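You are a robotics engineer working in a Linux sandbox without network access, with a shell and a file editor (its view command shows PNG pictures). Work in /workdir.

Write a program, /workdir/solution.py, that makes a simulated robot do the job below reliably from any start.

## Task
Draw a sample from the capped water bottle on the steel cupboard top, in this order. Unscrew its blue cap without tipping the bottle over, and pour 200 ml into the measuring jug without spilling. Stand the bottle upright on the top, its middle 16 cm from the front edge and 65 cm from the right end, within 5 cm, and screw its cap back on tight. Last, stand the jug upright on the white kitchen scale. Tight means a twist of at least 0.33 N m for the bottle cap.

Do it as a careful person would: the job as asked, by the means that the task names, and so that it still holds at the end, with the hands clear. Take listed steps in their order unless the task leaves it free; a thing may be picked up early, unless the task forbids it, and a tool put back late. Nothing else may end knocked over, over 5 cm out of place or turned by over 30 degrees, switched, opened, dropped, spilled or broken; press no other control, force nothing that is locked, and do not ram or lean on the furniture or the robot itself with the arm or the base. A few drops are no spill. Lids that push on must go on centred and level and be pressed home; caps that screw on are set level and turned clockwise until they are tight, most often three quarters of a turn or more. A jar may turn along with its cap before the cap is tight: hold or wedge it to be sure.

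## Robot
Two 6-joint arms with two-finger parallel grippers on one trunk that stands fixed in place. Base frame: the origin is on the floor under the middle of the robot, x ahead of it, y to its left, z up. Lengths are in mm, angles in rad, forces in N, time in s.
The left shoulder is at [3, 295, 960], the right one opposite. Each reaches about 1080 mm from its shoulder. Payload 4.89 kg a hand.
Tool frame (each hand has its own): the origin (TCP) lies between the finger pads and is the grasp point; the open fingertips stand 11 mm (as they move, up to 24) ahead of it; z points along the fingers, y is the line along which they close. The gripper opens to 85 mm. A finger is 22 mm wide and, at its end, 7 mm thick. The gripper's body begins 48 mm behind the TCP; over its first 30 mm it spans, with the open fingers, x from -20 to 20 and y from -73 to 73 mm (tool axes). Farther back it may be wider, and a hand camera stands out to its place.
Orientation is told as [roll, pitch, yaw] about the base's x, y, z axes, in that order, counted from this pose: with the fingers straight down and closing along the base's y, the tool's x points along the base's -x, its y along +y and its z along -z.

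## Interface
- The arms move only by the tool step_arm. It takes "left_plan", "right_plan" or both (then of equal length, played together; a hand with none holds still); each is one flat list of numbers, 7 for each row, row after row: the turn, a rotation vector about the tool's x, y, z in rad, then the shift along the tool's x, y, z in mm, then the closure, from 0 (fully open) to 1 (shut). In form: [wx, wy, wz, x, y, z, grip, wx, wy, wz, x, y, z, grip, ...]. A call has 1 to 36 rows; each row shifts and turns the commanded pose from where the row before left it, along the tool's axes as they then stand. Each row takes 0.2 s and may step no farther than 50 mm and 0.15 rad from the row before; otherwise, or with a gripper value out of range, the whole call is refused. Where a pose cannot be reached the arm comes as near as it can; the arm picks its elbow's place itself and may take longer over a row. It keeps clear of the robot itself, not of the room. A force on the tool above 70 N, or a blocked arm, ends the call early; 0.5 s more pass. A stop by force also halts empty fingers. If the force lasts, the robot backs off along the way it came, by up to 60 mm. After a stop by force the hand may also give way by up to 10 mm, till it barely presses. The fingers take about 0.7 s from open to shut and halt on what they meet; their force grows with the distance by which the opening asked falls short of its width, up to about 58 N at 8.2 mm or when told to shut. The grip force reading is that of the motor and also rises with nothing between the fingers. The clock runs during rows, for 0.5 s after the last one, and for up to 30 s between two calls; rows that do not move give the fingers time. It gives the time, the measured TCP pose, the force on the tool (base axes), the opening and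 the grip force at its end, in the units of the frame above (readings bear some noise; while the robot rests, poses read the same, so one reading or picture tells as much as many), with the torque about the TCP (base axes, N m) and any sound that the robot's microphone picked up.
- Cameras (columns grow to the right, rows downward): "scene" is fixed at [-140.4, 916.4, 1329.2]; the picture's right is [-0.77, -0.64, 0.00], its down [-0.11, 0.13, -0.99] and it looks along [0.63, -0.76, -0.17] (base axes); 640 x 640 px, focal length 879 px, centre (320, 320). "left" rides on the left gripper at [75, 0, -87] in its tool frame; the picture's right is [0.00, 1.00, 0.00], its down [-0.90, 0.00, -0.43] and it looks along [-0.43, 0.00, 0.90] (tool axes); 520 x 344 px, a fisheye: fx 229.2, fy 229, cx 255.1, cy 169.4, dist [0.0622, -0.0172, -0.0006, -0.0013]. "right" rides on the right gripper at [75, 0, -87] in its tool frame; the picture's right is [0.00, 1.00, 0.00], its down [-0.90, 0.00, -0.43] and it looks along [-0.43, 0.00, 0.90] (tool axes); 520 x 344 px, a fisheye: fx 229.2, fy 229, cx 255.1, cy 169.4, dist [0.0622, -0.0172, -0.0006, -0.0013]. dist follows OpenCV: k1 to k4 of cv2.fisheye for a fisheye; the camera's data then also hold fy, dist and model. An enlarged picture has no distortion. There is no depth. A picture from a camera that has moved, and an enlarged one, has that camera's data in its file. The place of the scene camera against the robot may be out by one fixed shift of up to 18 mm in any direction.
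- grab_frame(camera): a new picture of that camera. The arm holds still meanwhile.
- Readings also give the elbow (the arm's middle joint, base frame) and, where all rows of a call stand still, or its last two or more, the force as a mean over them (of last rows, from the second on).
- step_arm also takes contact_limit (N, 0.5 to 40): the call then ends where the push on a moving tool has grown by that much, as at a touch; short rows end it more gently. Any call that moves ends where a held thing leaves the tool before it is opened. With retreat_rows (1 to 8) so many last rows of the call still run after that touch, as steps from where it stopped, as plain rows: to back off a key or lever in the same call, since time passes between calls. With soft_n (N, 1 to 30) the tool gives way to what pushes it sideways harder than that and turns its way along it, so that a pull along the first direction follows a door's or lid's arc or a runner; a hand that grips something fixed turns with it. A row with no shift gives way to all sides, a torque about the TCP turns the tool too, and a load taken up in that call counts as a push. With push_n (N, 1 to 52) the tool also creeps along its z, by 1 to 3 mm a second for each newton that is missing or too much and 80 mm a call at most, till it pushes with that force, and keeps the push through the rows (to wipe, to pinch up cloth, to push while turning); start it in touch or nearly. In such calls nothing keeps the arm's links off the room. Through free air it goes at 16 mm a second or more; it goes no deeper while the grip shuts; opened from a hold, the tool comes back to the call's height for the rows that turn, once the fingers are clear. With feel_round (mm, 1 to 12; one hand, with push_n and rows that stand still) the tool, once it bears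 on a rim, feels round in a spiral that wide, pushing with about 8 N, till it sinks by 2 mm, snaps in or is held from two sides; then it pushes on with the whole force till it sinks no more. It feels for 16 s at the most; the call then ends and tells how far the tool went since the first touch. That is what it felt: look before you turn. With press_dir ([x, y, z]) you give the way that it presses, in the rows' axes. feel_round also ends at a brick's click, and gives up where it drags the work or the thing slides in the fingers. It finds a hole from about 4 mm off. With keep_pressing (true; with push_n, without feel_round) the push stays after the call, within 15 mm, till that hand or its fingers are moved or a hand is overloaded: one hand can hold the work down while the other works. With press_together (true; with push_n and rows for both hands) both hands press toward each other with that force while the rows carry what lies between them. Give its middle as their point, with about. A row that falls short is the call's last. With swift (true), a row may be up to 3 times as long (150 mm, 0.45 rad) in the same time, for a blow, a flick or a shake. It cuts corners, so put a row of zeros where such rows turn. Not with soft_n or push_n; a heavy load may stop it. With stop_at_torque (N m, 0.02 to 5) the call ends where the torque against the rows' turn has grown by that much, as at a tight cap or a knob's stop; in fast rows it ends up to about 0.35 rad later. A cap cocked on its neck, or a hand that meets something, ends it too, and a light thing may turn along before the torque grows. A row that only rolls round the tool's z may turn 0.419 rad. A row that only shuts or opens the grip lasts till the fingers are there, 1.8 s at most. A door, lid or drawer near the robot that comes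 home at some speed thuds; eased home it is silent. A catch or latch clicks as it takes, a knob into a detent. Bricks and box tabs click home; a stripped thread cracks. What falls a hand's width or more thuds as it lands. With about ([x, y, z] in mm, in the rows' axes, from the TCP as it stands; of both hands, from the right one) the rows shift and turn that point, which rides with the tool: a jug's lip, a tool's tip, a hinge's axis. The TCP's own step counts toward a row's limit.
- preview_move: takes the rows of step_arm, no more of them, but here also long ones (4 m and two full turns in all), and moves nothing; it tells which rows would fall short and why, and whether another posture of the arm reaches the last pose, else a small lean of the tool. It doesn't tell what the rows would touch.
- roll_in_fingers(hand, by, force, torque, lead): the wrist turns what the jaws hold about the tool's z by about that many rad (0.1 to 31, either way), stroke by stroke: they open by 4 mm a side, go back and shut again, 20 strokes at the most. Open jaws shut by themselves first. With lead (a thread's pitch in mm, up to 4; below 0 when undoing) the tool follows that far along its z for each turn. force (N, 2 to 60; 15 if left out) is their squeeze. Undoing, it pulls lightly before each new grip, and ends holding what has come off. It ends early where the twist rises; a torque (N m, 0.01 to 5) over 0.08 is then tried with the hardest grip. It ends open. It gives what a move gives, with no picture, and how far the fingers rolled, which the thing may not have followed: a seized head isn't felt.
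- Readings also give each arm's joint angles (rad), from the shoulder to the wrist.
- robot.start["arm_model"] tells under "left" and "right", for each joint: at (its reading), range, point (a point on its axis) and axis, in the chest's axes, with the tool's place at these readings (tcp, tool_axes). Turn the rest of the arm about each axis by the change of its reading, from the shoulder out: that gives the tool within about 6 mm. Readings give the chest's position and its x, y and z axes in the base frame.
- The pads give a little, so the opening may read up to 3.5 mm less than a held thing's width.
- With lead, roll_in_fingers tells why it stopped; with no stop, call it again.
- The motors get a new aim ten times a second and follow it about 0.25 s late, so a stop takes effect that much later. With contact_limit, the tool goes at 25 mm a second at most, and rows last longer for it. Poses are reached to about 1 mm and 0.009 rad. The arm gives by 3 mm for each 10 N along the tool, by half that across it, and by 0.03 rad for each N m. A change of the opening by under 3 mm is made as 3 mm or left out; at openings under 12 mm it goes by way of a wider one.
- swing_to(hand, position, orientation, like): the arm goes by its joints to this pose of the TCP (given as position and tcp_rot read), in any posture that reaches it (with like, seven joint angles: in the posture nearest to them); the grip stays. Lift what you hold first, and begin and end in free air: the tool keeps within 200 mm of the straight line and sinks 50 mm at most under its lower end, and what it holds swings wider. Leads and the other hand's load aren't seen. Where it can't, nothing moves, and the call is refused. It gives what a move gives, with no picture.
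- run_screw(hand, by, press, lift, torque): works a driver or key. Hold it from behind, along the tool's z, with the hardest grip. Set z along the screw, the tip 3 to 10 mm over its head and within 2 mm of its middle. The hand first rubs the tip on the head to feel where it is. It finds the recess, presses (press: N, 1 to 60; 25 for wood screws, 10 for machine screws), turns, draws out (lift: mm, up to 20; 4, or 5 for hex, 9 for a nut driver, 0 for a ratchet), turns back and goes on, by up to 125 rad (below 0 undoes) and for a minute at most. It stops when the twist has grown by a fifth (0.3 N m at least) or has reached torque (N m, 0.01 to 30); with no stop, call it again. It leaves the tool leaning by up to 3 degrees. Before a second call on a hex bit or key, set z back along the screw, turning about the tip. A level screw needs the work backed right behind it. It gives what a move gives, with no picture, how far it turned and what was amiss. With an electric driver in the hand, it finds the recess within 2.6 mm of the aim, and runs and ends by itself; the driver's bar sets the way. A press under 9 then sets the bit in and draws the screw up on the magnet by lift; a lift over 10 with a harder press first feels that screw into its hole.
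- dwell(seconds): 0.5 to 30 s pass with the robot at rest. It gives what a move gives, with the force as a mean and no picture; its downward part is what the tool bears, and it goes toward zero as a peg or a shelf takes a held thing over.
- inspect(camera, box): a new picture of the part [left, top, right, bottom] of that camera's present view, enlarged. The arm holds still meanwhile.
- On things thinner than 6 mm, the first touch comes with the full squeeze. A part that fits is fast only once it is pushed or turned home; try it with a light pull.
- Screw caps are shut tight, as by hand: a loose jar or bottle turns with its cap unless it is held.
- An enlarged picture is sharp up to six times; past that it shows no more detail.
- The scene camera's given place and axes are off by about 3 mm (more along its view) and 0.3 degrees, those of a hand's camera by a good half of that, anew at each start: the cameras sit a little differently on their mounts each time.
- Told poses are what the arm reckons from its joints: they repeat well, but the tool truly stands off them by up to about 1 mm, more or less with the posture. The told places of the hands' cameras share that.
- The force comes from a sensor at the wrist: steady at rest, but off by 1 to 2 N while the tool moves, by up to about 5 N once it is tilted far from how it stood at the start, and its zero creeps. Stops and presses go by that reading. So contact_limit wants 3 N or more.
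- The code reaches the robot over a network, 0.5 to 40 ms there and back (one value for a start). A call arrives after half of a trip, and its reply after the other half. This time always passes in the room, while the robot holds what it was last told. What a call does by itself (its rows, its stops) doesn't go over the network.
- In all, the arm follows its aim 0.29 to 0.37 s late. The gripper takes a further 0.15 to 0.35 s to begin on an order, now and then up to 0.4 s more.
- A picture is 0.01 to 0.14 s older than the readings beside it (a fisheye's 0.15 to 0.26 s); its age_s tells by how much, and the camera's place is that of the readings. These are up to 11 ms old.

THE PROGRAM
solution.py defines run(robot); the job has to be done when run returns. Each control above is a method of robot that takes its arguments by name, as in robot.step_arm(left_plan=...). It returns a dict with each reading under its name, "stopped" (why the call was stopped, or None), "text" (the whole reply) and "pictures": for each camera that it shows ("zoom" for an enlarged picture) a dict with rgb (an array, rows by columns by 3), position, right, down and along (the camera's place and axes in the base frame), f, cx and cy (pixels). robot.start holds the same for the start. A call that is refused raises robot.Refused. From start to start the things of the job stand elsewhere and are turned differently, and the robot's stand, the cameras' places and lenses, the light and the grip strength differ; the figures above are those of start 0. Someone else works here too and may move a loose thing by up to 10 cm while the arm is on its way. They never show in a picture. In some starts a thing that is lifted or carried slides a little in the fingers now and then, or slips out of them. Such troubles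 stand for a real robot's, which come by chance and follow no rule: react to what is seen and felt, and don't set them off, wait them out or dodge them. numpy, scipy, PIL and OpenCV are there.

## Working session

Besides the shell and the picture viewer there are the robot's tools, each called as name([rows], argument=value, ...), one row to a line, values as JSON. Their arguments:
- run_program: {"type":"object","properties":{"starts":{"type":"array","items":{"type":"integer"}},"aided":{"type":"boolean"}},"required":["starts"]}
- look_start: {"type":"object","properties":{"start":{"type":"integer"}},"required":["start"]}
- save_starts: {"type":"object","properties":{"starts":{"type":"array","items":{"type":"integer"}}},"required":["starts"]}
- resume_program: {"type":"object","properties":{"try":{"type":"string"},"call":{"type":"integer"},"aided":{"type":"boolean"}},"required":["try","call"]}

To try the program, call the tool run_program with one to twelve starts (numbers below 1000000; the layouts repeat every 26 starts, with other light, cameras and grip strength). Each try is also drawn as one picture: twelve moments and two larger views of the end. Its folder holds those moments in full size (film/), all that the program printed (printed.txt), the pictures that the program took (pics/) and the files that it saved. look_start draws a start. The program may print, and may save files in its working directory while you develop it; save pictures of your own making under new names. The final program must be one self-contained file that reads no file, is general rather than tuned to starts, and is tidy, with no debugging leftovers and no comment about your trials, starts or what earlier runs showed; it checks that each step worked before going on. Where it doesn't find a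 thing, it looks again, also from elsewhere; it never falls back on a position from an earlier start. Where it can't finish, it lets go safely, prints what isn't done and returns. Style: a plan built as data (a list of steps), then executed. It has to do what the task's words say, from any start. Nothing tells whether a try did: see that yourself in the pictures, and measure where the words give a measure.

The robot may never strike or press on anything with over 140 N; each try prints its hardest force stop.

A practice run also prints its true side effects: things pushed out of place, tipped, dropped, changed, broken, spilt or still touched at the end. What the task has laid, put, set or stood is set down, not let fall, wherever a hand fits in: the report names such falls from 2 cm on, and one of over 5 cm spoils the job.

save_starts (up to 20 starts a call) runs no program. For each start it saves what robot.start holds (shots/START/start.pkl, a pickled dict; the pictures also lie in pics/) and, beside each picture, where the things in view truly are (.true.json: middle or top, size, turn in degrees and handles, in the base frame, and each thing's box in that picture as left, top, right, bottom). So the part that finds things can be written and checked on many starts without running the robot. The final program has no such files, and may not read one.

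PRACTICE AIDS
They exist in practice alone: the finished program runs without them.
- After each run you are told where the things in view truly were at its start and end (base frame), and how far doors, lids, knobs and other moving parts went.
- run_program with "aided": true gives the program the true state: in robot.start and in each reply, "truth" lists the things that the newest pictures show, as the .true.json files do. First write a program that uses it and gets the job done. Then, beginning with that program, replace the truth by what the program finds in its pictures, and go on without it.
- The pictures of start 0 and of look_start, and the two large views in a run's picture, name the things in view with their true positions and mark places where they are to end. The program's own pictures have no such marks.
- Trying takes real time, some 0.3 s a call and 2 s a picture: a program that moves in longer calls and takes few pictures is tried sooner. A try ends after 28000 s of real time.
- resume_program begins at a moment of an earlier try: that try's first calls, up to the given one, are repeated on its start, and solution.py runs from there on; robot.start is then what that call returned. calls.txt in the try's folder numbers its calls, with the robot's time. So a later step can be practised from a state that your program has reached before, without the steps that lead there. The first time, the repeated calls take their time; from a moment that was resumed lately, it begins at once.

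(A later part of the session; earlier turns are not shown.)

run_program(starts=[1,5,9,11,16,17,18,21])

```text
start 1: the program crashed; ended at 176 s after 74 calls; force stops 0; side effects: sealed is still touched; picture: runs/022_start1/film.png
truly, at the start (base frame, mm): capped water bottle middle [709.0, -91.0, 1017.0], turned -33.0 degrees; measuring jug middle [837.0, -90.0, 972.0], turned -98.0 degrees; packing cupboard top top [842.0, -100.0, 900.0], turned -90.0 degrees; kitchen scale pan top [665.0, 194.0, 918.0], turned -180.0 degrees; bottle cap middle [709.0, -91.0, 1130.0], turned -33.0 degrees; kitchen scale tare button middle [610.0, 298.0, 919.0], slid to -0.0 (shut 0.0, open 2.0)
truly, at the end (base frame, mm): capped water bottle middle [816.0, 11.0, 1190.0], turned -42.0 degrees; measuring jug middle [837.0, -90.0, 972.0], turned -98.0 degrees; packing cupboard top top [842.0, -100.0, 900.0], turned -90.0 degrees; kitchen scale pan top [665.0, 194.0, 918.0], turned -180.0 degrees; ink pad middle [978.0, 200.0, 908.0], turned -90.0 degrees; kitchen scale middle [665.0, 212.0, 909.0], turned -180.0 degrees; funnel middle [1008.0, -200.0, 962.0], turned -180.0 degrees; bottle cap middle [772.0, -257.0, 907.0], turned -47.0 degrees
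truly, parts that move: kitchen scale tare button slides from 0 (shut) to 2 (open) mm: -0 at the start, -0 to -0 on the way, -0 at the end
 [833.8, -78.3, 900.0])
    find ('SCALE_EDGE', [1012.5, 44.6, 900.0], -89, np.float64(0.35))
    find ('SCALE_EDGE', [648.0, 8.4, 900.0], -91, np.float64(0.42))
    find ('SCALE_EDGE', [1037.5, 317.3, 900.0], -1, np.float64(0.38))
    find ('SCALE_EDGE', [659.0, 210.9, 900.0], 0, np.float64(0.94))
    find ('SCALE_EDGE', [659.1, 209.0, 900.0], 0, np.float64(0.94))
    find ('scale', [659.1, 191.0, 900.0])
    find ('bottle', [706.3, -92.2, 900.0])
== take hold of the bottle 27.9 call 24
    find ('bottle', [706.4, -90.4, 900.0])
    measure_hold ([0.4, -1.9, 0.0], [-0.4, 1.1], 47.7, 28.6)
== bring the bottle within the right hand's reach 48.2 call 37
== unscrew the cap 48.2 call 37
    fit ('CAP', [709.4, -88.6, 1122.2], 0.0, 103)
    fit ('CAP', [710.3, -87.7, 1121.8], 0.0, 107)
    find_cap_on_neck (array([ 709.89298136,  -88.16848607, 1123.        ]), [0.3, 0.6, 1.0])
    roll_cap (('it has come off its thread and is still held', 8.901), [710.0, -88.9, 1155.2], 28.0)
== lay the cap aside 115.1 call 48
    feel ('right', True, [771.4, -257.3, 923.5])
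== pour 200 ml into the jug 135.8 call 57
    find ('JUG_RIM', [837.1, -76.4, 900.0], -98, np.float64(0.92))
    find ('jug', [837.1, -76.4, 900.0])
    measure_hold ([0.9, -1.6, -0.4], [-0.5, 1.6], 47.7, 27.8)
    best_pouring (-10, 0, 0, [107, 118, 134])
    measure_hold ([1.0, -1.7, 2.5], [-0.5, 1.0], 47.7, 28.2)
    find ('JUG_RIM', [838.2, -75.2, 900.0], -97, np.float64(0.92))
    find ('jug', [838.2, -75.2, 900.0])
    best_pouring (-10, 0, 0, [107, 118, 136])
    measure_hold ([1.3, -2.1, 0.2], [-0.5, 1.8], 47.7, 28.2)
Traceback (most recent call last):
  File "solution.py", line 1570, in run
    _run0(robot)
    ~~~~~^^^^^^^
  File "solution.py", line 1515, in run
    while to_do and carry_out(job, to_do[0]):
                    ~~~~~~~~~^^^^^^^^^^^^^^^
  File "solution.py", line 1563, in carry_out
    print('==',step.what,job.link.readings['time_s'],'call',_N[0]); return _co(job,step)
                                                                           ~~~^^^^^^^^^^
  File "solution.py", line 1504, in carry_out
    action(job)
    ~~~~~~^^^^^
  File "solution.py", line 1199, in pour
    way = replace(way, hold=self.hold)
          ^^^^^^^
NameError: name 'replace' is not defined

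start 5: the program crashed; ended at 175 s after 74 calls; force stops 0; side effects: sealed is still touched; picture: runs/022_start5/film.png
truly, at the start (base frame, mm): capped water bottle middle [724.0, -130.0, 1017.0], turned -92.0 degrees; measuring jug middle [956.0, -29.0, 972.0], turned -154.0 degrees; packing cupboard top top [842.0, -150.0, 900.0], turned -90.0 degrees; kitchen scale pan top [665.0, 144.0, 918.0], turned 180.0 degrees; bottle cap middle [724.0, -130.0, 1130.0], turned -92.0 degrees; kitchen scale tare button middle [610.0, 248.0, 919.0], slid to -0.0 (shut 0.0, open 2.0); kitchen scale middle [665.0, 162.0, 909.0], turned 180.0 degrees
truly, at the end (base frame, mm): capped water bottle middle [943.0, 61.0, 1190.0], turned -69.0 degrees; measuring jug middle [956.0, -29.0, 972.0], turned -154.0 degrees; packing cupboard top top [842.0, -150.0, 900.0], turned -90.0 degrees; kitchen scale pan top [665.0, 144.0, 918.0], turned 180.0 degrees; ink pad middle [978.0, 150.0, 908.0], turned -90.0 degrees; lot stamp middle [978.0, 290.0, 939.0], turned -90.0 degrees; funnel middle [1008.0, -250.0, 962.0], turned 180.0 degrees; kitchen scale middle [665.0, 162.0, 909.0], turned 180.0 degrees; bottle cap middle [786.0, -308.0, 907.0], turned -105.0 degrees
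truly, parts that move: kitchen scale tare button slides from 0 (shut) to 2 (open) mm: -0 at the start, -0 to -0 on the way, -0 at the end; descaler spray trigger turns from 0 (shut) to 20 (open) degrees: -0 at the start, -0 to -0 on the way, -0 at the end
[971.8, -16.3, 900.0])
    find ('SCALE_EDGE', [910.3, -25.5, 900.0], -6, np.float64(0.33))
    find ('SCALE_EDGE', [661.9, 122.6, 900.0], -1, np.float64(0.43))
    find ('SCALE_EDGE', [1041.8, 311.4, 900.0], 0, np.float64(0.42))
    find ('SCALE_EDGE', [661.0, 166.2, 900.0], 0, np.float64(0.95))
    find ('SCALE_EDGE', [660.7, 162.9, 900.0], 0, np.float64(0.94))
    find ('scale', [660.6, 144.9, 900.0])
    find ('bottle', [724.3, -127.3, 900.0])
== take hold of the bottle 27.4 call 24
    find ('bottle', [724.5, -126.9, 900.0])
    measure_hold ([0.0, -0.8, 3.0], [0.2, 0.2], 49.1, 35.5)
== bring the bottle within the right hand's reach 46.4 call 37
== unscrew the cap 46.4 call 37
    fit ('CAP', [725.0, -129.4, 1124.3], 0.0, 108)
    fit ('CAP', [727.9, -130.8, 1122.5], 0.0, 107)
    find_cap_on_neck (array([ 726.46580642, -130.12635356, 1123.        ]), [-1.0, 1.3, -0.4])
    roll_cap (('it has come off its thread and is still held', 8.901), [725.5, -129.1, 1153.9], 32.9)
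== lay the cap aside 112.1 call 48
    feel ('right', True, [785.7, -307.9, 923.7])
== pour 200 ml into the jug 132.6 call 57
    find ('JUG_RIM', [969.4, -19.0, 900.0], -153, np.float64(0.93))
    find ('jug', [969.4, -19.0, 900.0])
    measure_hold ([0.4, -1.0, 2.6], [0.1, 0.8], 48.9, 33.4)
    best_pouring (-10, 0, 0, [31, 35, 47])
    measure_hold ([-0.5, -1.1, 3.2], [0.2, 1.0], 48.9, 33.3)
    find ('JUG_RIM', [969.4, -19.2, 900.0], -153, np.float64(0.95))
    find ('jug', [969.4, -19.2, 900.0])
    best_pouring (-10, 0, 0, [32, 36, 48])
    measure_hold ([-0.9, -0.0, 2.5], [-0.2, -0.1], 48.9, 33.5)
Traceback (most recent call last):
  File "solution.py", line 1570, in run
    _run0(robot)
    ~~~~~^^^^^^^
  File "solution.py", line 1515, in run
    while to_do and carry_out(job, to_do[0]):
                    ~~~~~~~~~^^^^^^^^^^^^^^^
  File "solution.py", line 1563, in carry_out
    print('==',step.what,job.link.readings['time_s'],'call',_N[0]); return _co(job,step)
                                                                           ~~~^^^^^^^^^^
  File "solution.py", line 1504, in carry_out
    action(job)
    ~~~~~~^^^^^
  File "solution.py", line 1199, in pour
    way = replace(way, hold=self.hold)
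          ^^^^^^^
NameError: name 'replace' is not defined

start 9: the program crashed; ended at 175 s after 74 calls; force stops 0; side effects: sealed is still touched; picture: runs/022_start9/film.png
truly, at the start (base frame, mm): capped water bottle middle [685.0, -69.0, 1017.0], turned -26.0 degrees; measuring jug middle [785.0, 70.0, 972.0], turned 180.0 degrees; packing cupboard top top [842.0, -100.0, 900.0], turned -90.0 degrees; kitchen scale pan top [665.0, 194.0, 918.0], turned 180.0 degrees; bottle cap middle [685.0, -69.0, 1130.0], turned -26.0 degrees
truly, at the end (base frame, mm): capped water bottle middle [772.0, 152.0, 1191.0], turned -11.0 degrees; measuring jug middle [785.0, 70.0, 972.0], turned 180.0 degrees; packing cupboard top top [842.0, -100.0, 900.0], turned -90.0 degrees; kitchen scale pan top [665.0, 194.0, 918.0], turned 180.0 degrees; kitchen scale middle [665.0, 212.0, 909.0], turned 180.0 degrees; ink pad middle [978.0, 200.0, 908.0], turned -90.0 degrees; kitchen scale tare button middle [610.0, 298.0, 919.0], slid to -0.0 (shut 0.0, open 2.0); lot stamp middle [978.0, 340.0, 939.0], turned -90.0 degrees
truly, parts that move: kitchen scale tare button slides from 0 (shut) to 2 (open) mm: -0 at the start, -0 to -0 on the way, -0 at the end; descaler spray trigger turns from 0 (shut) to 20 (open) degrees: -0 at the start, -0 to -0 on the way, -0 at the end
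nd ('jug', [793.7, 68.0, 900.0])
    find ('SCALE_EDGE', [1009.7, 43.4, 900.0], -89, np.float64(0.34))
    find ('SCALE_EDGE', [614.0, -22.0, 900.0], 0, np.float64(0.41))
    find ('SCALE_EDGE', [1009.7, 334.4, 900.0], -89, np.float64(0.4))
    find ('SCALE_EDGE', [657.9, 210.2, 900.0], 0, np.float64(0.93))
    find ('SCALE_EDGE', [656.9, 207.7, 900.0], 0, np.float64(0.93))
    find ('scale', [656.9, 189.7, 900.0])
    find ('bottle', [679.1, -70.4, 900.0])
== take hold of the bottle 28.6 call 24
    find ('bottle', [680.4, -69.4, 900.0])
    measure_hold ([2.9, 2.0, 2.0], [0.6, 0.0], 49.5, 31.2)
== bring the bottle within the right hand's reach 47.6 call 37
== unscrew the cap 47.6 call 37
    fit ('CAP', [685.0, -71.3, 1123.1], 0.0, 109)
    fit ('CAP', [683.6, -71.8, 1122.3], 0.0, 107)
    find_cap_on_neck (array([ 684.300388  ,  -71.56689971, 1123.        ]), [0.0, -0.7, 0.3])
    roll_cap (('it has come off its thread and is still held', 8.901), [684.9, -71.5, 1153.7], 24.6)
== lay the cap aside 112.4 call 48
    feel ('right', True, [780.0, -258.5, 922.5])
== pour 200 ml into the jug 133.6 call 57
    find ('JUG_RIM', [795.2, 68.9, 900.0], 180, np.float64(0.93))
    find ('jug', [795.2, 68.9, 900.0])
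    measure_hold ([4.2, 2.3, 1.1], [0.4, 1.4], 48.4, 23.8)
    best_pouring (-10, 0, 0, [207, 223, 233])
    measure_hold ([4.9, 1.6, 0.9], [-0.6, 2.0], 48.4, 24.3)
    find ('JUG_RIM', [795.0, 69.0, 900.0], 180, np.float64(0.94))
    find ('jug', [795.0, 69.0, 900.0])
    best_pouring (-10, 0, 0, [209, 225, 234])
    measure_hold ([5.4, 0.9, -0.4], [-0.5, 0.9], 48.8, 24.5)
Traceback (most recent call last):
  File "solution.py", line 1570, in run
    _run0(robot)
    ~~~~~^^^^^^^
  File "solution.py", line 1515, in run
    while to_do and carry_out(job, to_do[0]):
                    ~~~~~~~~~^^^^^^^^^^^^^^^
  File "solution.py", line 1563, in carry_out
    print('==',step.what,job.link.readings['time_s'],'call',_N[0]); return _co(job,step)
                                                                           ~~~^^^^^^^^^^
  File "solution.py", line 1504, in carry_out
    action(job)
    ~~~~~~^^^^^
  File "solution.py", line 1199, in pour
    way = replace(way, hold=self.hold)
          ^^^^^^^
NameError: name 'replace' is not defined

start 11: the program crashed; ended at 173 s after 71 calls; force stops 0; side effects: sealed is still touched; picture: runs/022_start11/film.png
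truly, at the start (base frame, mm): capped water bottle middle [714.0, -64.0, 1017.0], turned -123.0 degrees; measuring jug middle [970.0, 18.0, 972.0], turned -86.0 degrees; packing cupboard top top [842.0, -100.0, 900.0], turned -90.0 degrees; kitchen scale pan top [665.0, 194.0, 918.0], turned 180.0 degrees; bottle cap middle [714.0, -64.0, 1130.0], turned -123.0 degrees
truly, at the end (base frame, mm): capped water bottle middle [946.0, 112.0, 1190.0], turned -104.0 degrees; measuring jug middle [970.0, 18.0, 972.0], turned -86.0 degrees; packing cupboard top top [842.0, -100.0, 900.0], turned -90.0 degrees; kitchen scale pan top [665.0, 194.0, 918.0], turned 180.0 degrees; ink pad middle [978.0, 200.0, 908.0], turned -90.0 degrees; lot stamp middle [978.0, 340.0, 939.0], turned -90.0 degrees; funnel middle [1008.0, -200.0, 962.0], turned 180.0 degrees; kitchen scale middle [665.0, 212.0, 909.0], turned 180.0 degrees; bottle cap middle [782.0, -254.0, 907.0], turned -140.0 degrees
truly, parts that move: kitchen scale tare button slides from 0 (shut) to 2 (open) mm: -0 at the start, -0 to -0 on the way, -0 at the end; descaler spray trigger turns from 0 (shut) to 20 (open) degrees: -0 at the start, -0 to -0 on the way, -0 at the end
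 find ('jug', [966.8, 36.3, 900.0])
    find ('SCALE_EDGE', [1032.6, -137.0, 900.0], 0, np.float64(0.33))
    find ('SCALE_EDGE', [612.6, -17.3, 900.0], 0, np.float64(0.43))
    find ('SCALE_EDGE', [1011.6, 339.8, 900.0], -90, np.float64(0.39))
    find ('SCALE_EDGE', [658.8, 211.0, 900.0], 0, np.float64(0.93))
    find ('SCALE_EDGE', [658.6, 211.3, 900.0], 0, np.float64(0.94))
    find ('scale', [658.6, 193.3, 900.0])
    find ('bottle', [710.5, -61.3, 900.0])
== take hold of the bottle 27.1 call 22
    find ('bottle', [711.9, -60.9, 900.0])
    measure_hold ([1.0, -0.1, 1.4], [-0.5, 0.3], 49.5, 33.4)
== bring the bottle within the right hand's reach 45.3 call 34
== unscrew the cap 45.3 call 34
    fit ('CAP', [712.8, -64.4, 1122.4], 0.0, 105)
    fit ('CAP', [719.3, -62.4, 1121.7], 0.0, 102)
    find_cap_on_neck (array([ 716.03552254,  -63.41000976, 1123.        ]), [-0.1, 3.4, 1.0])
    roll_cap (('it has come off its thread and is still held', 8.901), [715.8, -64.9, 1154.2], 32.0)
== lay the cap aside 110.8 call 45
    feel ('right', True, [781.3, -254.2, 923.8])
== pour 200 ml into the jug 131.4 call 54
    find ('JUG_RIM', [968.3, 32.9, 900.0], -87, np.float64(0.92))
    find ('jug', [968.3, 32.9, 900.0])
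    measure_hold ([1.2, 0.2, 1.7], [0.1, 0.5], 49.5, 32.3)
    best_pouring (-10, 0, 0, [51, 55, 65])
    measure_hold ([0.7, -0.5, 1.0], [0.1, 1.0], 49.5, 32.5)
    find ('JUG_RIM', [968.9, 33.0, 900.0], -86, np.float64(0.95))
    find ('jug', [968.9, 33.0, 900.0])
    best_pouring (-10, 0, 0, [51, 55, 65])
    measure_hold ([-0.6, 0.2, 2.3], [-0.0, 0.7], 49.5, 32.7)
Traceback (most recent call last):
  File "solution.py", line 1570, in run
    _run0(robot)
    ~~~~~^^^^^^^
  File "solution.py", line 1515, in run
    while to_do and carry_out(job, to_do[0]):
                    ~~~~~~~~~^^^^^^^^^^^^^^^
  File "solution.py", line 1563, in carry_out
    print('==',step.what,job.link.readings['time_s'],'call',_N[0]); return _co(job,step)
                                                                           ~~~^^^^^^^^^^
  File "solution.py", line 1504, in carry_out
    action(job)
    ~~~~~~^^^^^
  File "solution.py", line 1199, in pour
    way = replace(way, hold=self.hold)
          ^^^^^^^
NameError: name 'replace' is not defined

start 16: the program crashed; ended at 207 s after 94 calls; force stops 0; side effects: sealed is still touched; picture: runs/022_start16/film.png
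truly, at the start (base frame, mm): capped water bottle middle [765.0, -88.0, 1017.0], turned -141.0 degrees; measuring jug middle [1016.0, -9.0, 972.0], turned 76.0 degrees; packing cupboard top top [842.0, -100.0, 900.0], turned -90.0 degrees; kitchen scale pan top [665.0, 194.0, 918.0], turned 180.0 degrees
truly, at the end (base frame, mm): capped water bottle middle [985.0, 58.0, 1190.0], turned -103.0 degrees; measuring jug middle [1016.0, -9.0, 972.0], turned 76.0 degrees; packing cupboard top top [842.0, -100.0, 900.0], turned -90.0 degrees; kitchen scale pan top [665.0, 194.0, 918.0], turned 180.0 degrees; ink pad middle [978.0, 200.0, 908.0], turned -90.0 degrees; funnel middle [1008.0, -200.0, 962.0], turned -180.0 degrees; lot stamp middle [978.0, 340.0, 939.0], turned -90.0 degrees
truly, parts that move: kitchen scale tare button slides from 0 (shut) to 2 (open) mm: -0 at the start, -0 to -0 on the way, -0 at the end
0.0])
    find ('bottle', [762.2, -88.3, 900.0])
== take hold of the bottle 26.3 call 22
    find ('bottle', [763.5, -87.8, 900.0])
    measure_hold ([-1.5, 0.7, 2.5], [0.1, 0.4], 48.3, 26.5)
== bring the bottle within the right hand's reach 47.2 call 37
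    measure_hold ([-1.6, 0.9, 3.0], [0.1, 0.4], 48.3, 26.1)
    measure_hold ([-1.3, 0.8, 2.7], [0.0, 0.5], 48.3, 25.8)
    feel ('left', True, [719.4, -76.5, 1037.9])
    measure_hold ([-1.8, 0.9, 1.1], [-0.1, 0.4], 48.1, 27.2)
== unscrew the cap 59.0 call 49
    fit ('CAP', [717.2, -82.4, 1120.1], 0.0, 108)
    fit ('CAP', [723.4, -81.4, 1119.3], 0.0, 108)
    find_cap_on_neck (array([ 720.33629943,  -81.90140312, 1123.        ]), [-0.5, 3.1, 3.3])
    roll_cap (('it has come off its thread and is still held', 8.901), [722.0, -81.1, 1155.0], 25.3)
== lay the cap aside 126.8 call 62
Trouble while trying to lay the cap aside: what the right hand held has slipped.
    fit ('CAP', [724.2, -85.5, 1121.2], 0.0, 10)
    fit ('CAP', [717.0, -77.6, 1122.5], 0.0, 7)
    find_cap_on_neck (None, [-0.5, 3.1, 3.3])
== pour 200 ml into the jug 165.6 call 77
    find ('JUG_RIM', [1012.4, -26.2, 900.0], 77, np.float64(0.71))
    find ('jug', [1012.4, -26.2, 900.0])
    measure_hold ([-1.4, 1.1, 1.5], [-0.3, 0.9], 48.1, 25.3)
    best_pouring (-20, 24, 15, [17, 18, 42])
    measure_hold ([-1.5, 1.6, 0.1], [-0.7, -0.8], 48.1, 24.8)
    find ('JUG_RIM', [1014.4, -25.6, 900.0], 77, np.float64(0.8))
    find ('jug', [1014.4, -25.6, 900.0])
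    best_pouring (-20, 24, 15, [9, 11, 39])
    measure_hold ([-1.8, 1.7, -0.3], [-0.6, -1.5], 48.1, 24.9)
Traceback (most recent call last):
  File "solution.py", line 1570, in run
    _run0(robot)
    ~~~~~^^^^^^^
  File "solution.py", line 1515, in run
    while to_do and carry_out(job, to_do[0]):
                    ~~~~~~~~~^^^^^^^^^^^^^^^
  File "solution.py", line 1563, in carry_out
    print('==',step.what,job.link.readings['time_s'],'call',_N[0]); return _co(job,step)
                                                                           ~~~^^^^^^^^^^
  File "solution.py", line 1504, in carry_out
    action(job)
    ~~~~~~^^^^^
  File "solution.py", line 1199, in pour
    way = replace(way, hold=self.hold)
          ^^^^^^^
NameError: name 'replace' is not defined

start 17: the program crashed; ended at 190 s after 83 calls; force stops 0; side effects: sealed is still touched; picture: runs/022_start17/film.png
truly, at the start (base frame, mm): capped water bottle middle [760.0, -67.0, 1017.0], turned 129.0 degrees; measuring jug middle [903.0, -39.0, 972.0], turned -93.0 degrees; packing cupboard top top [842.0, -100.0, 900.0], turned -90.0 degrees; kitchen scale pan top [665.0, 194.0, 918.0], turned 180.0 degrees; bottle cap middle [760.0, -67.0, 1130.0], turned 129.0 degrees
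truly, at the end (base frame, mm): capped water bottle middle [881.0, 59.0, 1190.0], turned 138.0 degrees; measuring jug middle [903.0, -39.0, 972.0], turned -93.0 degrees; packing cupboard top top [842.0, -100.0, 900.0], turned -90.0 degrees; kitchen scale pan top [665.0, 194.0, 918.0], turned 180.0 degrees; ink pad middle [978.0, 200.0, 908.0], turned -90.0 degrees; funnel middle [1008.0, -200.0, 962.0], turned -180.0 degrees; kitchen scale middle [665.0, 212.0, 909.0], turned 180.0 degrees; lot stamp middle [978.0, 340.0, 939.0], turned -90.0 degrees; bottle cap middle [788.0, -259.0, 907.0], turned 104.0 degrees
truly, parts that move: kitchen scale tare button slides from 0 (shut) to 2 (open) mm: -0 at the start, -0 to -0 on the way, -0 at the end
))
    find ('SCALE_EDGE', [662.6, 212.7, 900.0], 0, np.float64(0.94))
    find ('SCALE_EDGE', [663.6, 212.6, 900.0], 0, np.float64(0.94))
    find ('scale', [663.5, 194.6, 900.0])
    find ('bottle', [757.4, -66.4, 900.0])
== take hold of the bottle 25.2 call 20
    find ('bottle', [759.7, -65.7, 900.0])
    measure_hold ([1.1, -0.4, 1.9], [0.1, 0.5], 47.6, 26.1)
== bring the bottle within the right hand's reach 46.0 call 33
    measure_hold ([0.8, -0.4, 2.0], [0.0, 0.4], 47.6, 26.4)
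    measure_hold ([0.9, -0.1, 2.3], [0.1, 0.3], 47.6, 26.5)
    feel ('left', True, [725.3, -80.0, 1038.3])
    measure_hold ([1.1, -0.4, -0.9], [-0.2, -0.1], 47.6, 26.1)
== unscrew the cap 61.4 call 46
    fit ('CAP', [727.1, -81.5, 1126.9], 0.0, 107)
    fit ('CAP', [727.5, -81.4, 1126.2], 0.0, 110)
    find_cap_on_neck (array([ 727.30365982,  -81.45190533, 1123.        ]), [-0.0, 0.3, -3.6])
    roll_cap (('it has come off its thread and is still held', 8.901), [726.4, -81.8, 1154.6], 26.3)
== lay the cap aside 128.0 call 57
    feel ('right', True, [786.4, -260.3, 923.6])
== pour 200 ml into the jug 148.9 call 66
    find ('JUG_RIM', [904.4, -23.2, 900.0], -92, np.float64(0.94))
    find ('jug', [904.4, -23.2, 900.0])
    measure_hold ([0.9, 0.1, -0.7], [-0.3, 0.4], 47.6, 26.1)
    best_pouring (-10, 0, 0, [78, 86, 99])
    measure_hold ([0.6, -0.2, -0.3], [-0.3, 0.8], 47.6, 26.4)
    find ('JUG_RIM', [905.1, -22.5, 900.0], -94, np.float64(0.94))
    find ('jug', [905.1, -22.5, 900.0])
    best_pouring (-10, 0, 0, [79, 87, 100])
    measure_hold ([-0.3, 0.3, -0.6], [-0.2, -0.1], 47.6, 26.6)
Traceback (most recent call last):
  File "solution.py", line 1570, in run
    _run0(robot)
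    ~~~~~^^^^^^^
  File "solution.py", line 1515, in run
    while to_do and carry_out(job, to_do[0]):
                    ~~~~~~~~~^^^^^^^^^^^^^^^
  File "solution.py", line 1563, in carry_out
    print('==',step.what,job.link.readings['time_s'],'call',_N[0]); return _co(job,step)
                                                                           ~~~^^^^^^^^^^
  File "solution.py", line 1504, in carry_out
    action(job)
    ~~~~~~^^^^^
  File "solution.py", line 1199, in pour
    way = replace(way, hold=self.hold)
          ^^^^^^^
NameError: name 'replace' is not defined

start 18: the program crashed; ended at 204 s after 98 calls; force stops 0; side effects: sealed is still touched; picture: runs/022_start18/film.png
truly, at the start (base frame, mm): capped water bottle middle [750.0, -77.0, 1017.0], turned -136.0 degrees; measuring jug middle [785.0, 70.0, 972.0], turned 180.0 degrees; packing cupboard top top [842.0, -100.0, 900.0], turned -90.0 degrees; kitchen scale pan top [665.0, 194.0, 918.0], turned 180.0 degrees; bottle cap middle [750.0, -77.0, 1130.0], turned -136.0 degrees
truly, at the end (base frame, mm): capped water bottle middle [771.0, 151.0, 1191.0], turned -158.0 degrees; measuring jug middle [785.0, 70.0, 972.0], turned 180.0 degrees; packing cupboard top top [842.0, -100.0, 900.0], turned -90.0 degrees; kitchen scale pan top [665.0, 194.0, 918.0], turned 180.0 degrees; kitchen scale middle [665.0, 212.0, 909.0], turned 180.0 degrees; ink pad middle [978.0, 200.0, 908.0], turned -90.0 degrees; kitchen scale tare button middle [610.0, 298.0, 919.0], slid to -0.0 (shut 0.0, open 2.0); lot stamp middle [978.0, 340.0, 939.0], turned -90.0 degrees
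truly, parts that move: kitchen scale tare button slides from 0 (shut) to 2 (open) mm: -0 at the start, -0 to -0 on the way, -0 at the end; descaler spray trigger turns from 0 (shut) to 20 (open) degrees: -0 at the start, -0 to -0 on the way, -0 at the end
'bottle', [748.5, -80.5, 900.0])
== take hold of the bottle 27.1 call 22
    find ('bottle', [749.8, -79.9, 900.0])
Trouble while trying to take hold of the bottle: the bottle is not in the left hand.
== bring the bottle within the right hand's reach 52.6 call 40
Trouble while trying to bring the bottle within the right hand's reach: the bottle is not in the left hand.
Trouble while clearing the hands: the bottle is not in the left hand.
    measure_hold ([-4.9, -1.8, 1.0], [-0.1, 0.2], 50.0, 29.7)
    feel ('left', True, [722.3, -84.8, 1042.7])
Trouble while trying to bring the bottle within the right hand's reach: the bottle is not in the left hand.
== unscrew the cap 75.9 call 60
    fit ('CAP', [723.4, -83.5, 1122.2], 0.0, 107)
    fit ('CAP', [720.7, -85.3, 1121.8], 0.0, 107)
    find_cap_on_neck (array([ 722.01736319,  -84.38595828, 1123.        ]), [-0.5, -1.6, 1.0])
    roll_cap (('it has come off its thread and is still held', 8.901), [720.1, -83.6, 1155.3], 18.7)
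== lay the cap aside 140.3 call 71
    feel ('right', True, [783.7, -263.5, 923.5])
== pour 200 ml into the jug 160.9 call 80
    find ('JUG_RIM', [799.7, 69.9, 900.0], -180, np.float64(0.91))
    find ('jug', [799.7, 69.9, 900.0])
    measure_hold ([0.8, -1.8, -1.4], [-0.2, 0.8], 46.4, 29.6)
    best_pouring (-10, 0, 0, [198, 213, 227])
    measure_hold ([0.2, -1.8, 0.9], [-0.4, 1.1], 46.4, 28.5)
    find ('JUG_RIM', [800.2, 70.8, 900.0], 180, np.float64(0.87))
    find ('jug', [800.2, 70.8, 900.0])
    best_pouring (-10, 0, 0, [201, 216, 230])
    measure_hold ([0.1, -1.9, -2.2], [-0.0, 0.5], 46.8, 29.4)
Traceback (most recent call last):
  File "solution.py", line 1570, in run
    _run0(robot)
    ~~~~~^^^^^^^
  File "solution.py", line 1515, in run
    while to_do and carry_out(job, to_do[0]):
                    ~~~~~~~~~^^^^^^^^^^^^^^^
  File "solution.py", line 1563, in carry_out
    print('==',step.what,job.link.readings['time_s'],'call',_N[0]); return _co(job,step)
                                                                           ~~~^^^^^^^^^^
  File "solution.py", line 1504, in carry_out
    action(job)
    ~~~~~~^^^^^
  File "solution.py", line 1199, in pour
    way = replace(way, hold=self.hold)
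          ^^^^^^^
NameError: name 'replace' is not defined

start 21: the program crashed; ended at 179 s after 75 calls; force stops 0; side effects: sealed is still touched; picture: runs/022_start21/film.png
truly, at the start (base frame, mm): capped water bottle middle [735.0, -96.0, 1017.0], turned 141.0 degrees; measuring jug middle [963.0, 31.0, 972.0], turned 32.0 degrees; packing cupboard top top [892.0, -100.0, 900.0], turned -90.0 degrees; kitchen scale pan top [715.0, 194.0, 918.0], turned 180.0 degrees; bottle cap middle [735.0, -96.0, 1130.0], turned 141.0 degrees
truly, at the end (base frame, mm): capped water bottle middle [930.0, 100.0, 1190.0], turned 169.0 degrees; measuring jug middle [963.0, 31.0, 972.0], turned 32.0 degrees; packing cupboard top top [892.0, -100.0, 900.0], turned -90.0 degrees; kitchen scale pan top [715.0, 194.0, 918.0], turned 180.0 degrees; ink pad middle [1028.0, 200.0, 908.0], turned -90.0 degrees; kitchen scale middle [715.0, 212.0, 909.0], turned 180.0 degrees; lot stamp middle [1028.0, 340.0, 939.0], turned -90.0 degrees; funnel middle [1058.0, -200.0, 962.0], turned 180.0 degrees; bottle cap middle [814.0, -261.0, 907.0], turned 129.0 degrees; kitchen scale tare button middle [660.0, 298.0, 919.0], slid to -0.0 (shut 0.0, open 2.0)
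truly, parts that move: kitchen scale tare button slides from 0 (shut) to 2 (open) mm: -0 at the start, -0 to -0 on the way, -0 at the end; descaler spray trigger turns from 0 (shut) to 20 (open) degrees: -0 at the start, -0 to -0 on the way, -0 at the end
, 900.0])
    find ('SCALE_EDGE', [1045.9, 98.2, 900.0], -36, np.float64(0.33))
    find ('SCALE_EDGE', [699.2, 2.9, 900.0], -89, np.float64(0.48))
    find ('SCALE_EDGE', [703.6, 6.5, 900.0], -88, np.float64(0.44))
    find ('SCALE_EDGE', [747.0, 188.6, 900.0], -89, np.float64(0.35))
    find ('SCALE_EDGE', [712.7, 208.7, 900.0], 0, np.float64(0.94))
    find ('scale', [712.6, 190.7, 900.0])
    find ('bottle', [732.5, -98.2, 900.0])
== take hold of the bottle 25.8 call 22
    find ('bottle', [736.5, -97.3, 900.0])
Trouble while trying to take hold of the bottle: the bottle is not in the left hand.
== bring the bottle within the right hand's reach 48.5 call 37
== unscrew the cap 48.5 call 37
    fit ('CAP', [738.1, -93.2, 1119.0], 0.0, 109)
    fit ('CAP', [739.2, -98.9, 1118.7], 0.0, 108)
    find_cap_on_neck (array([ 738.65030889,  -96.01444428, 1123.        ]), [-2.9, -0.3, 4.2])
    roll_cap (('it has come off its thread and is still held', 8.901), [736.3, -93.9, 1155.3], 16.5)
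== lay the cap aside 114.0 call 48
    feel ('right', True, [814.0, -261.3, 923.1])
== pour 200 ml into the jug 135.1 call 57
    find ('JUG_RIM', [950.2, 23.3, 900.0], 30, np.float64(0.88))
    find ('jug', [950.2, 23.3, 900.0])
    measure_hold ([2.9, -2.2, -0.9], [-0.1, 1.1], 47.1, 29.1)
    best_pouring (-10, 0, 0, [62, 66, 78])
    measure_hold ([1.7, -2.1, 0.1], [-0.0, 1.6], 47.1, 29.7)
    find ('JUG_RIM', [951.4, 22.2, 900.0], 30, np.float64(0.9))
    find ('jug', [951.4, 22.2, 900.0])
    best_pouring (-10, 0, 0, [63, 67, 77])
    measure_hold ([0.9, -1.0, -0.1], [-0.1, 0.3], 47.1, 30.0)
Traceback (most recent call last):
  File "solution.py", line 1570, in run
    _run0(robot)
    ~~~~~^^^^^^^
  File "solution.py", line 1515, in run
    while to_do and carry_out(job, to_do[0]):
                    ~~~~~~~~~^^^^^^^^^^^^^^^
  File "solution.py", line 1563, in carry_out
    print('==',step.what,job.link.readings['time_s'],'call',_N[0]); return _co(job,step)
                                                                           ~~~^^^^^^^^^^
  File "solution.py", line 1504, in carry_out
    action(job)
    ~~~~~~^^^^^
  File "solution.py", line 1199, in pour
    way = replace(way, hold=self.hold)
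          ^^^^^^^
NameError: name 'replace' is not defined
```

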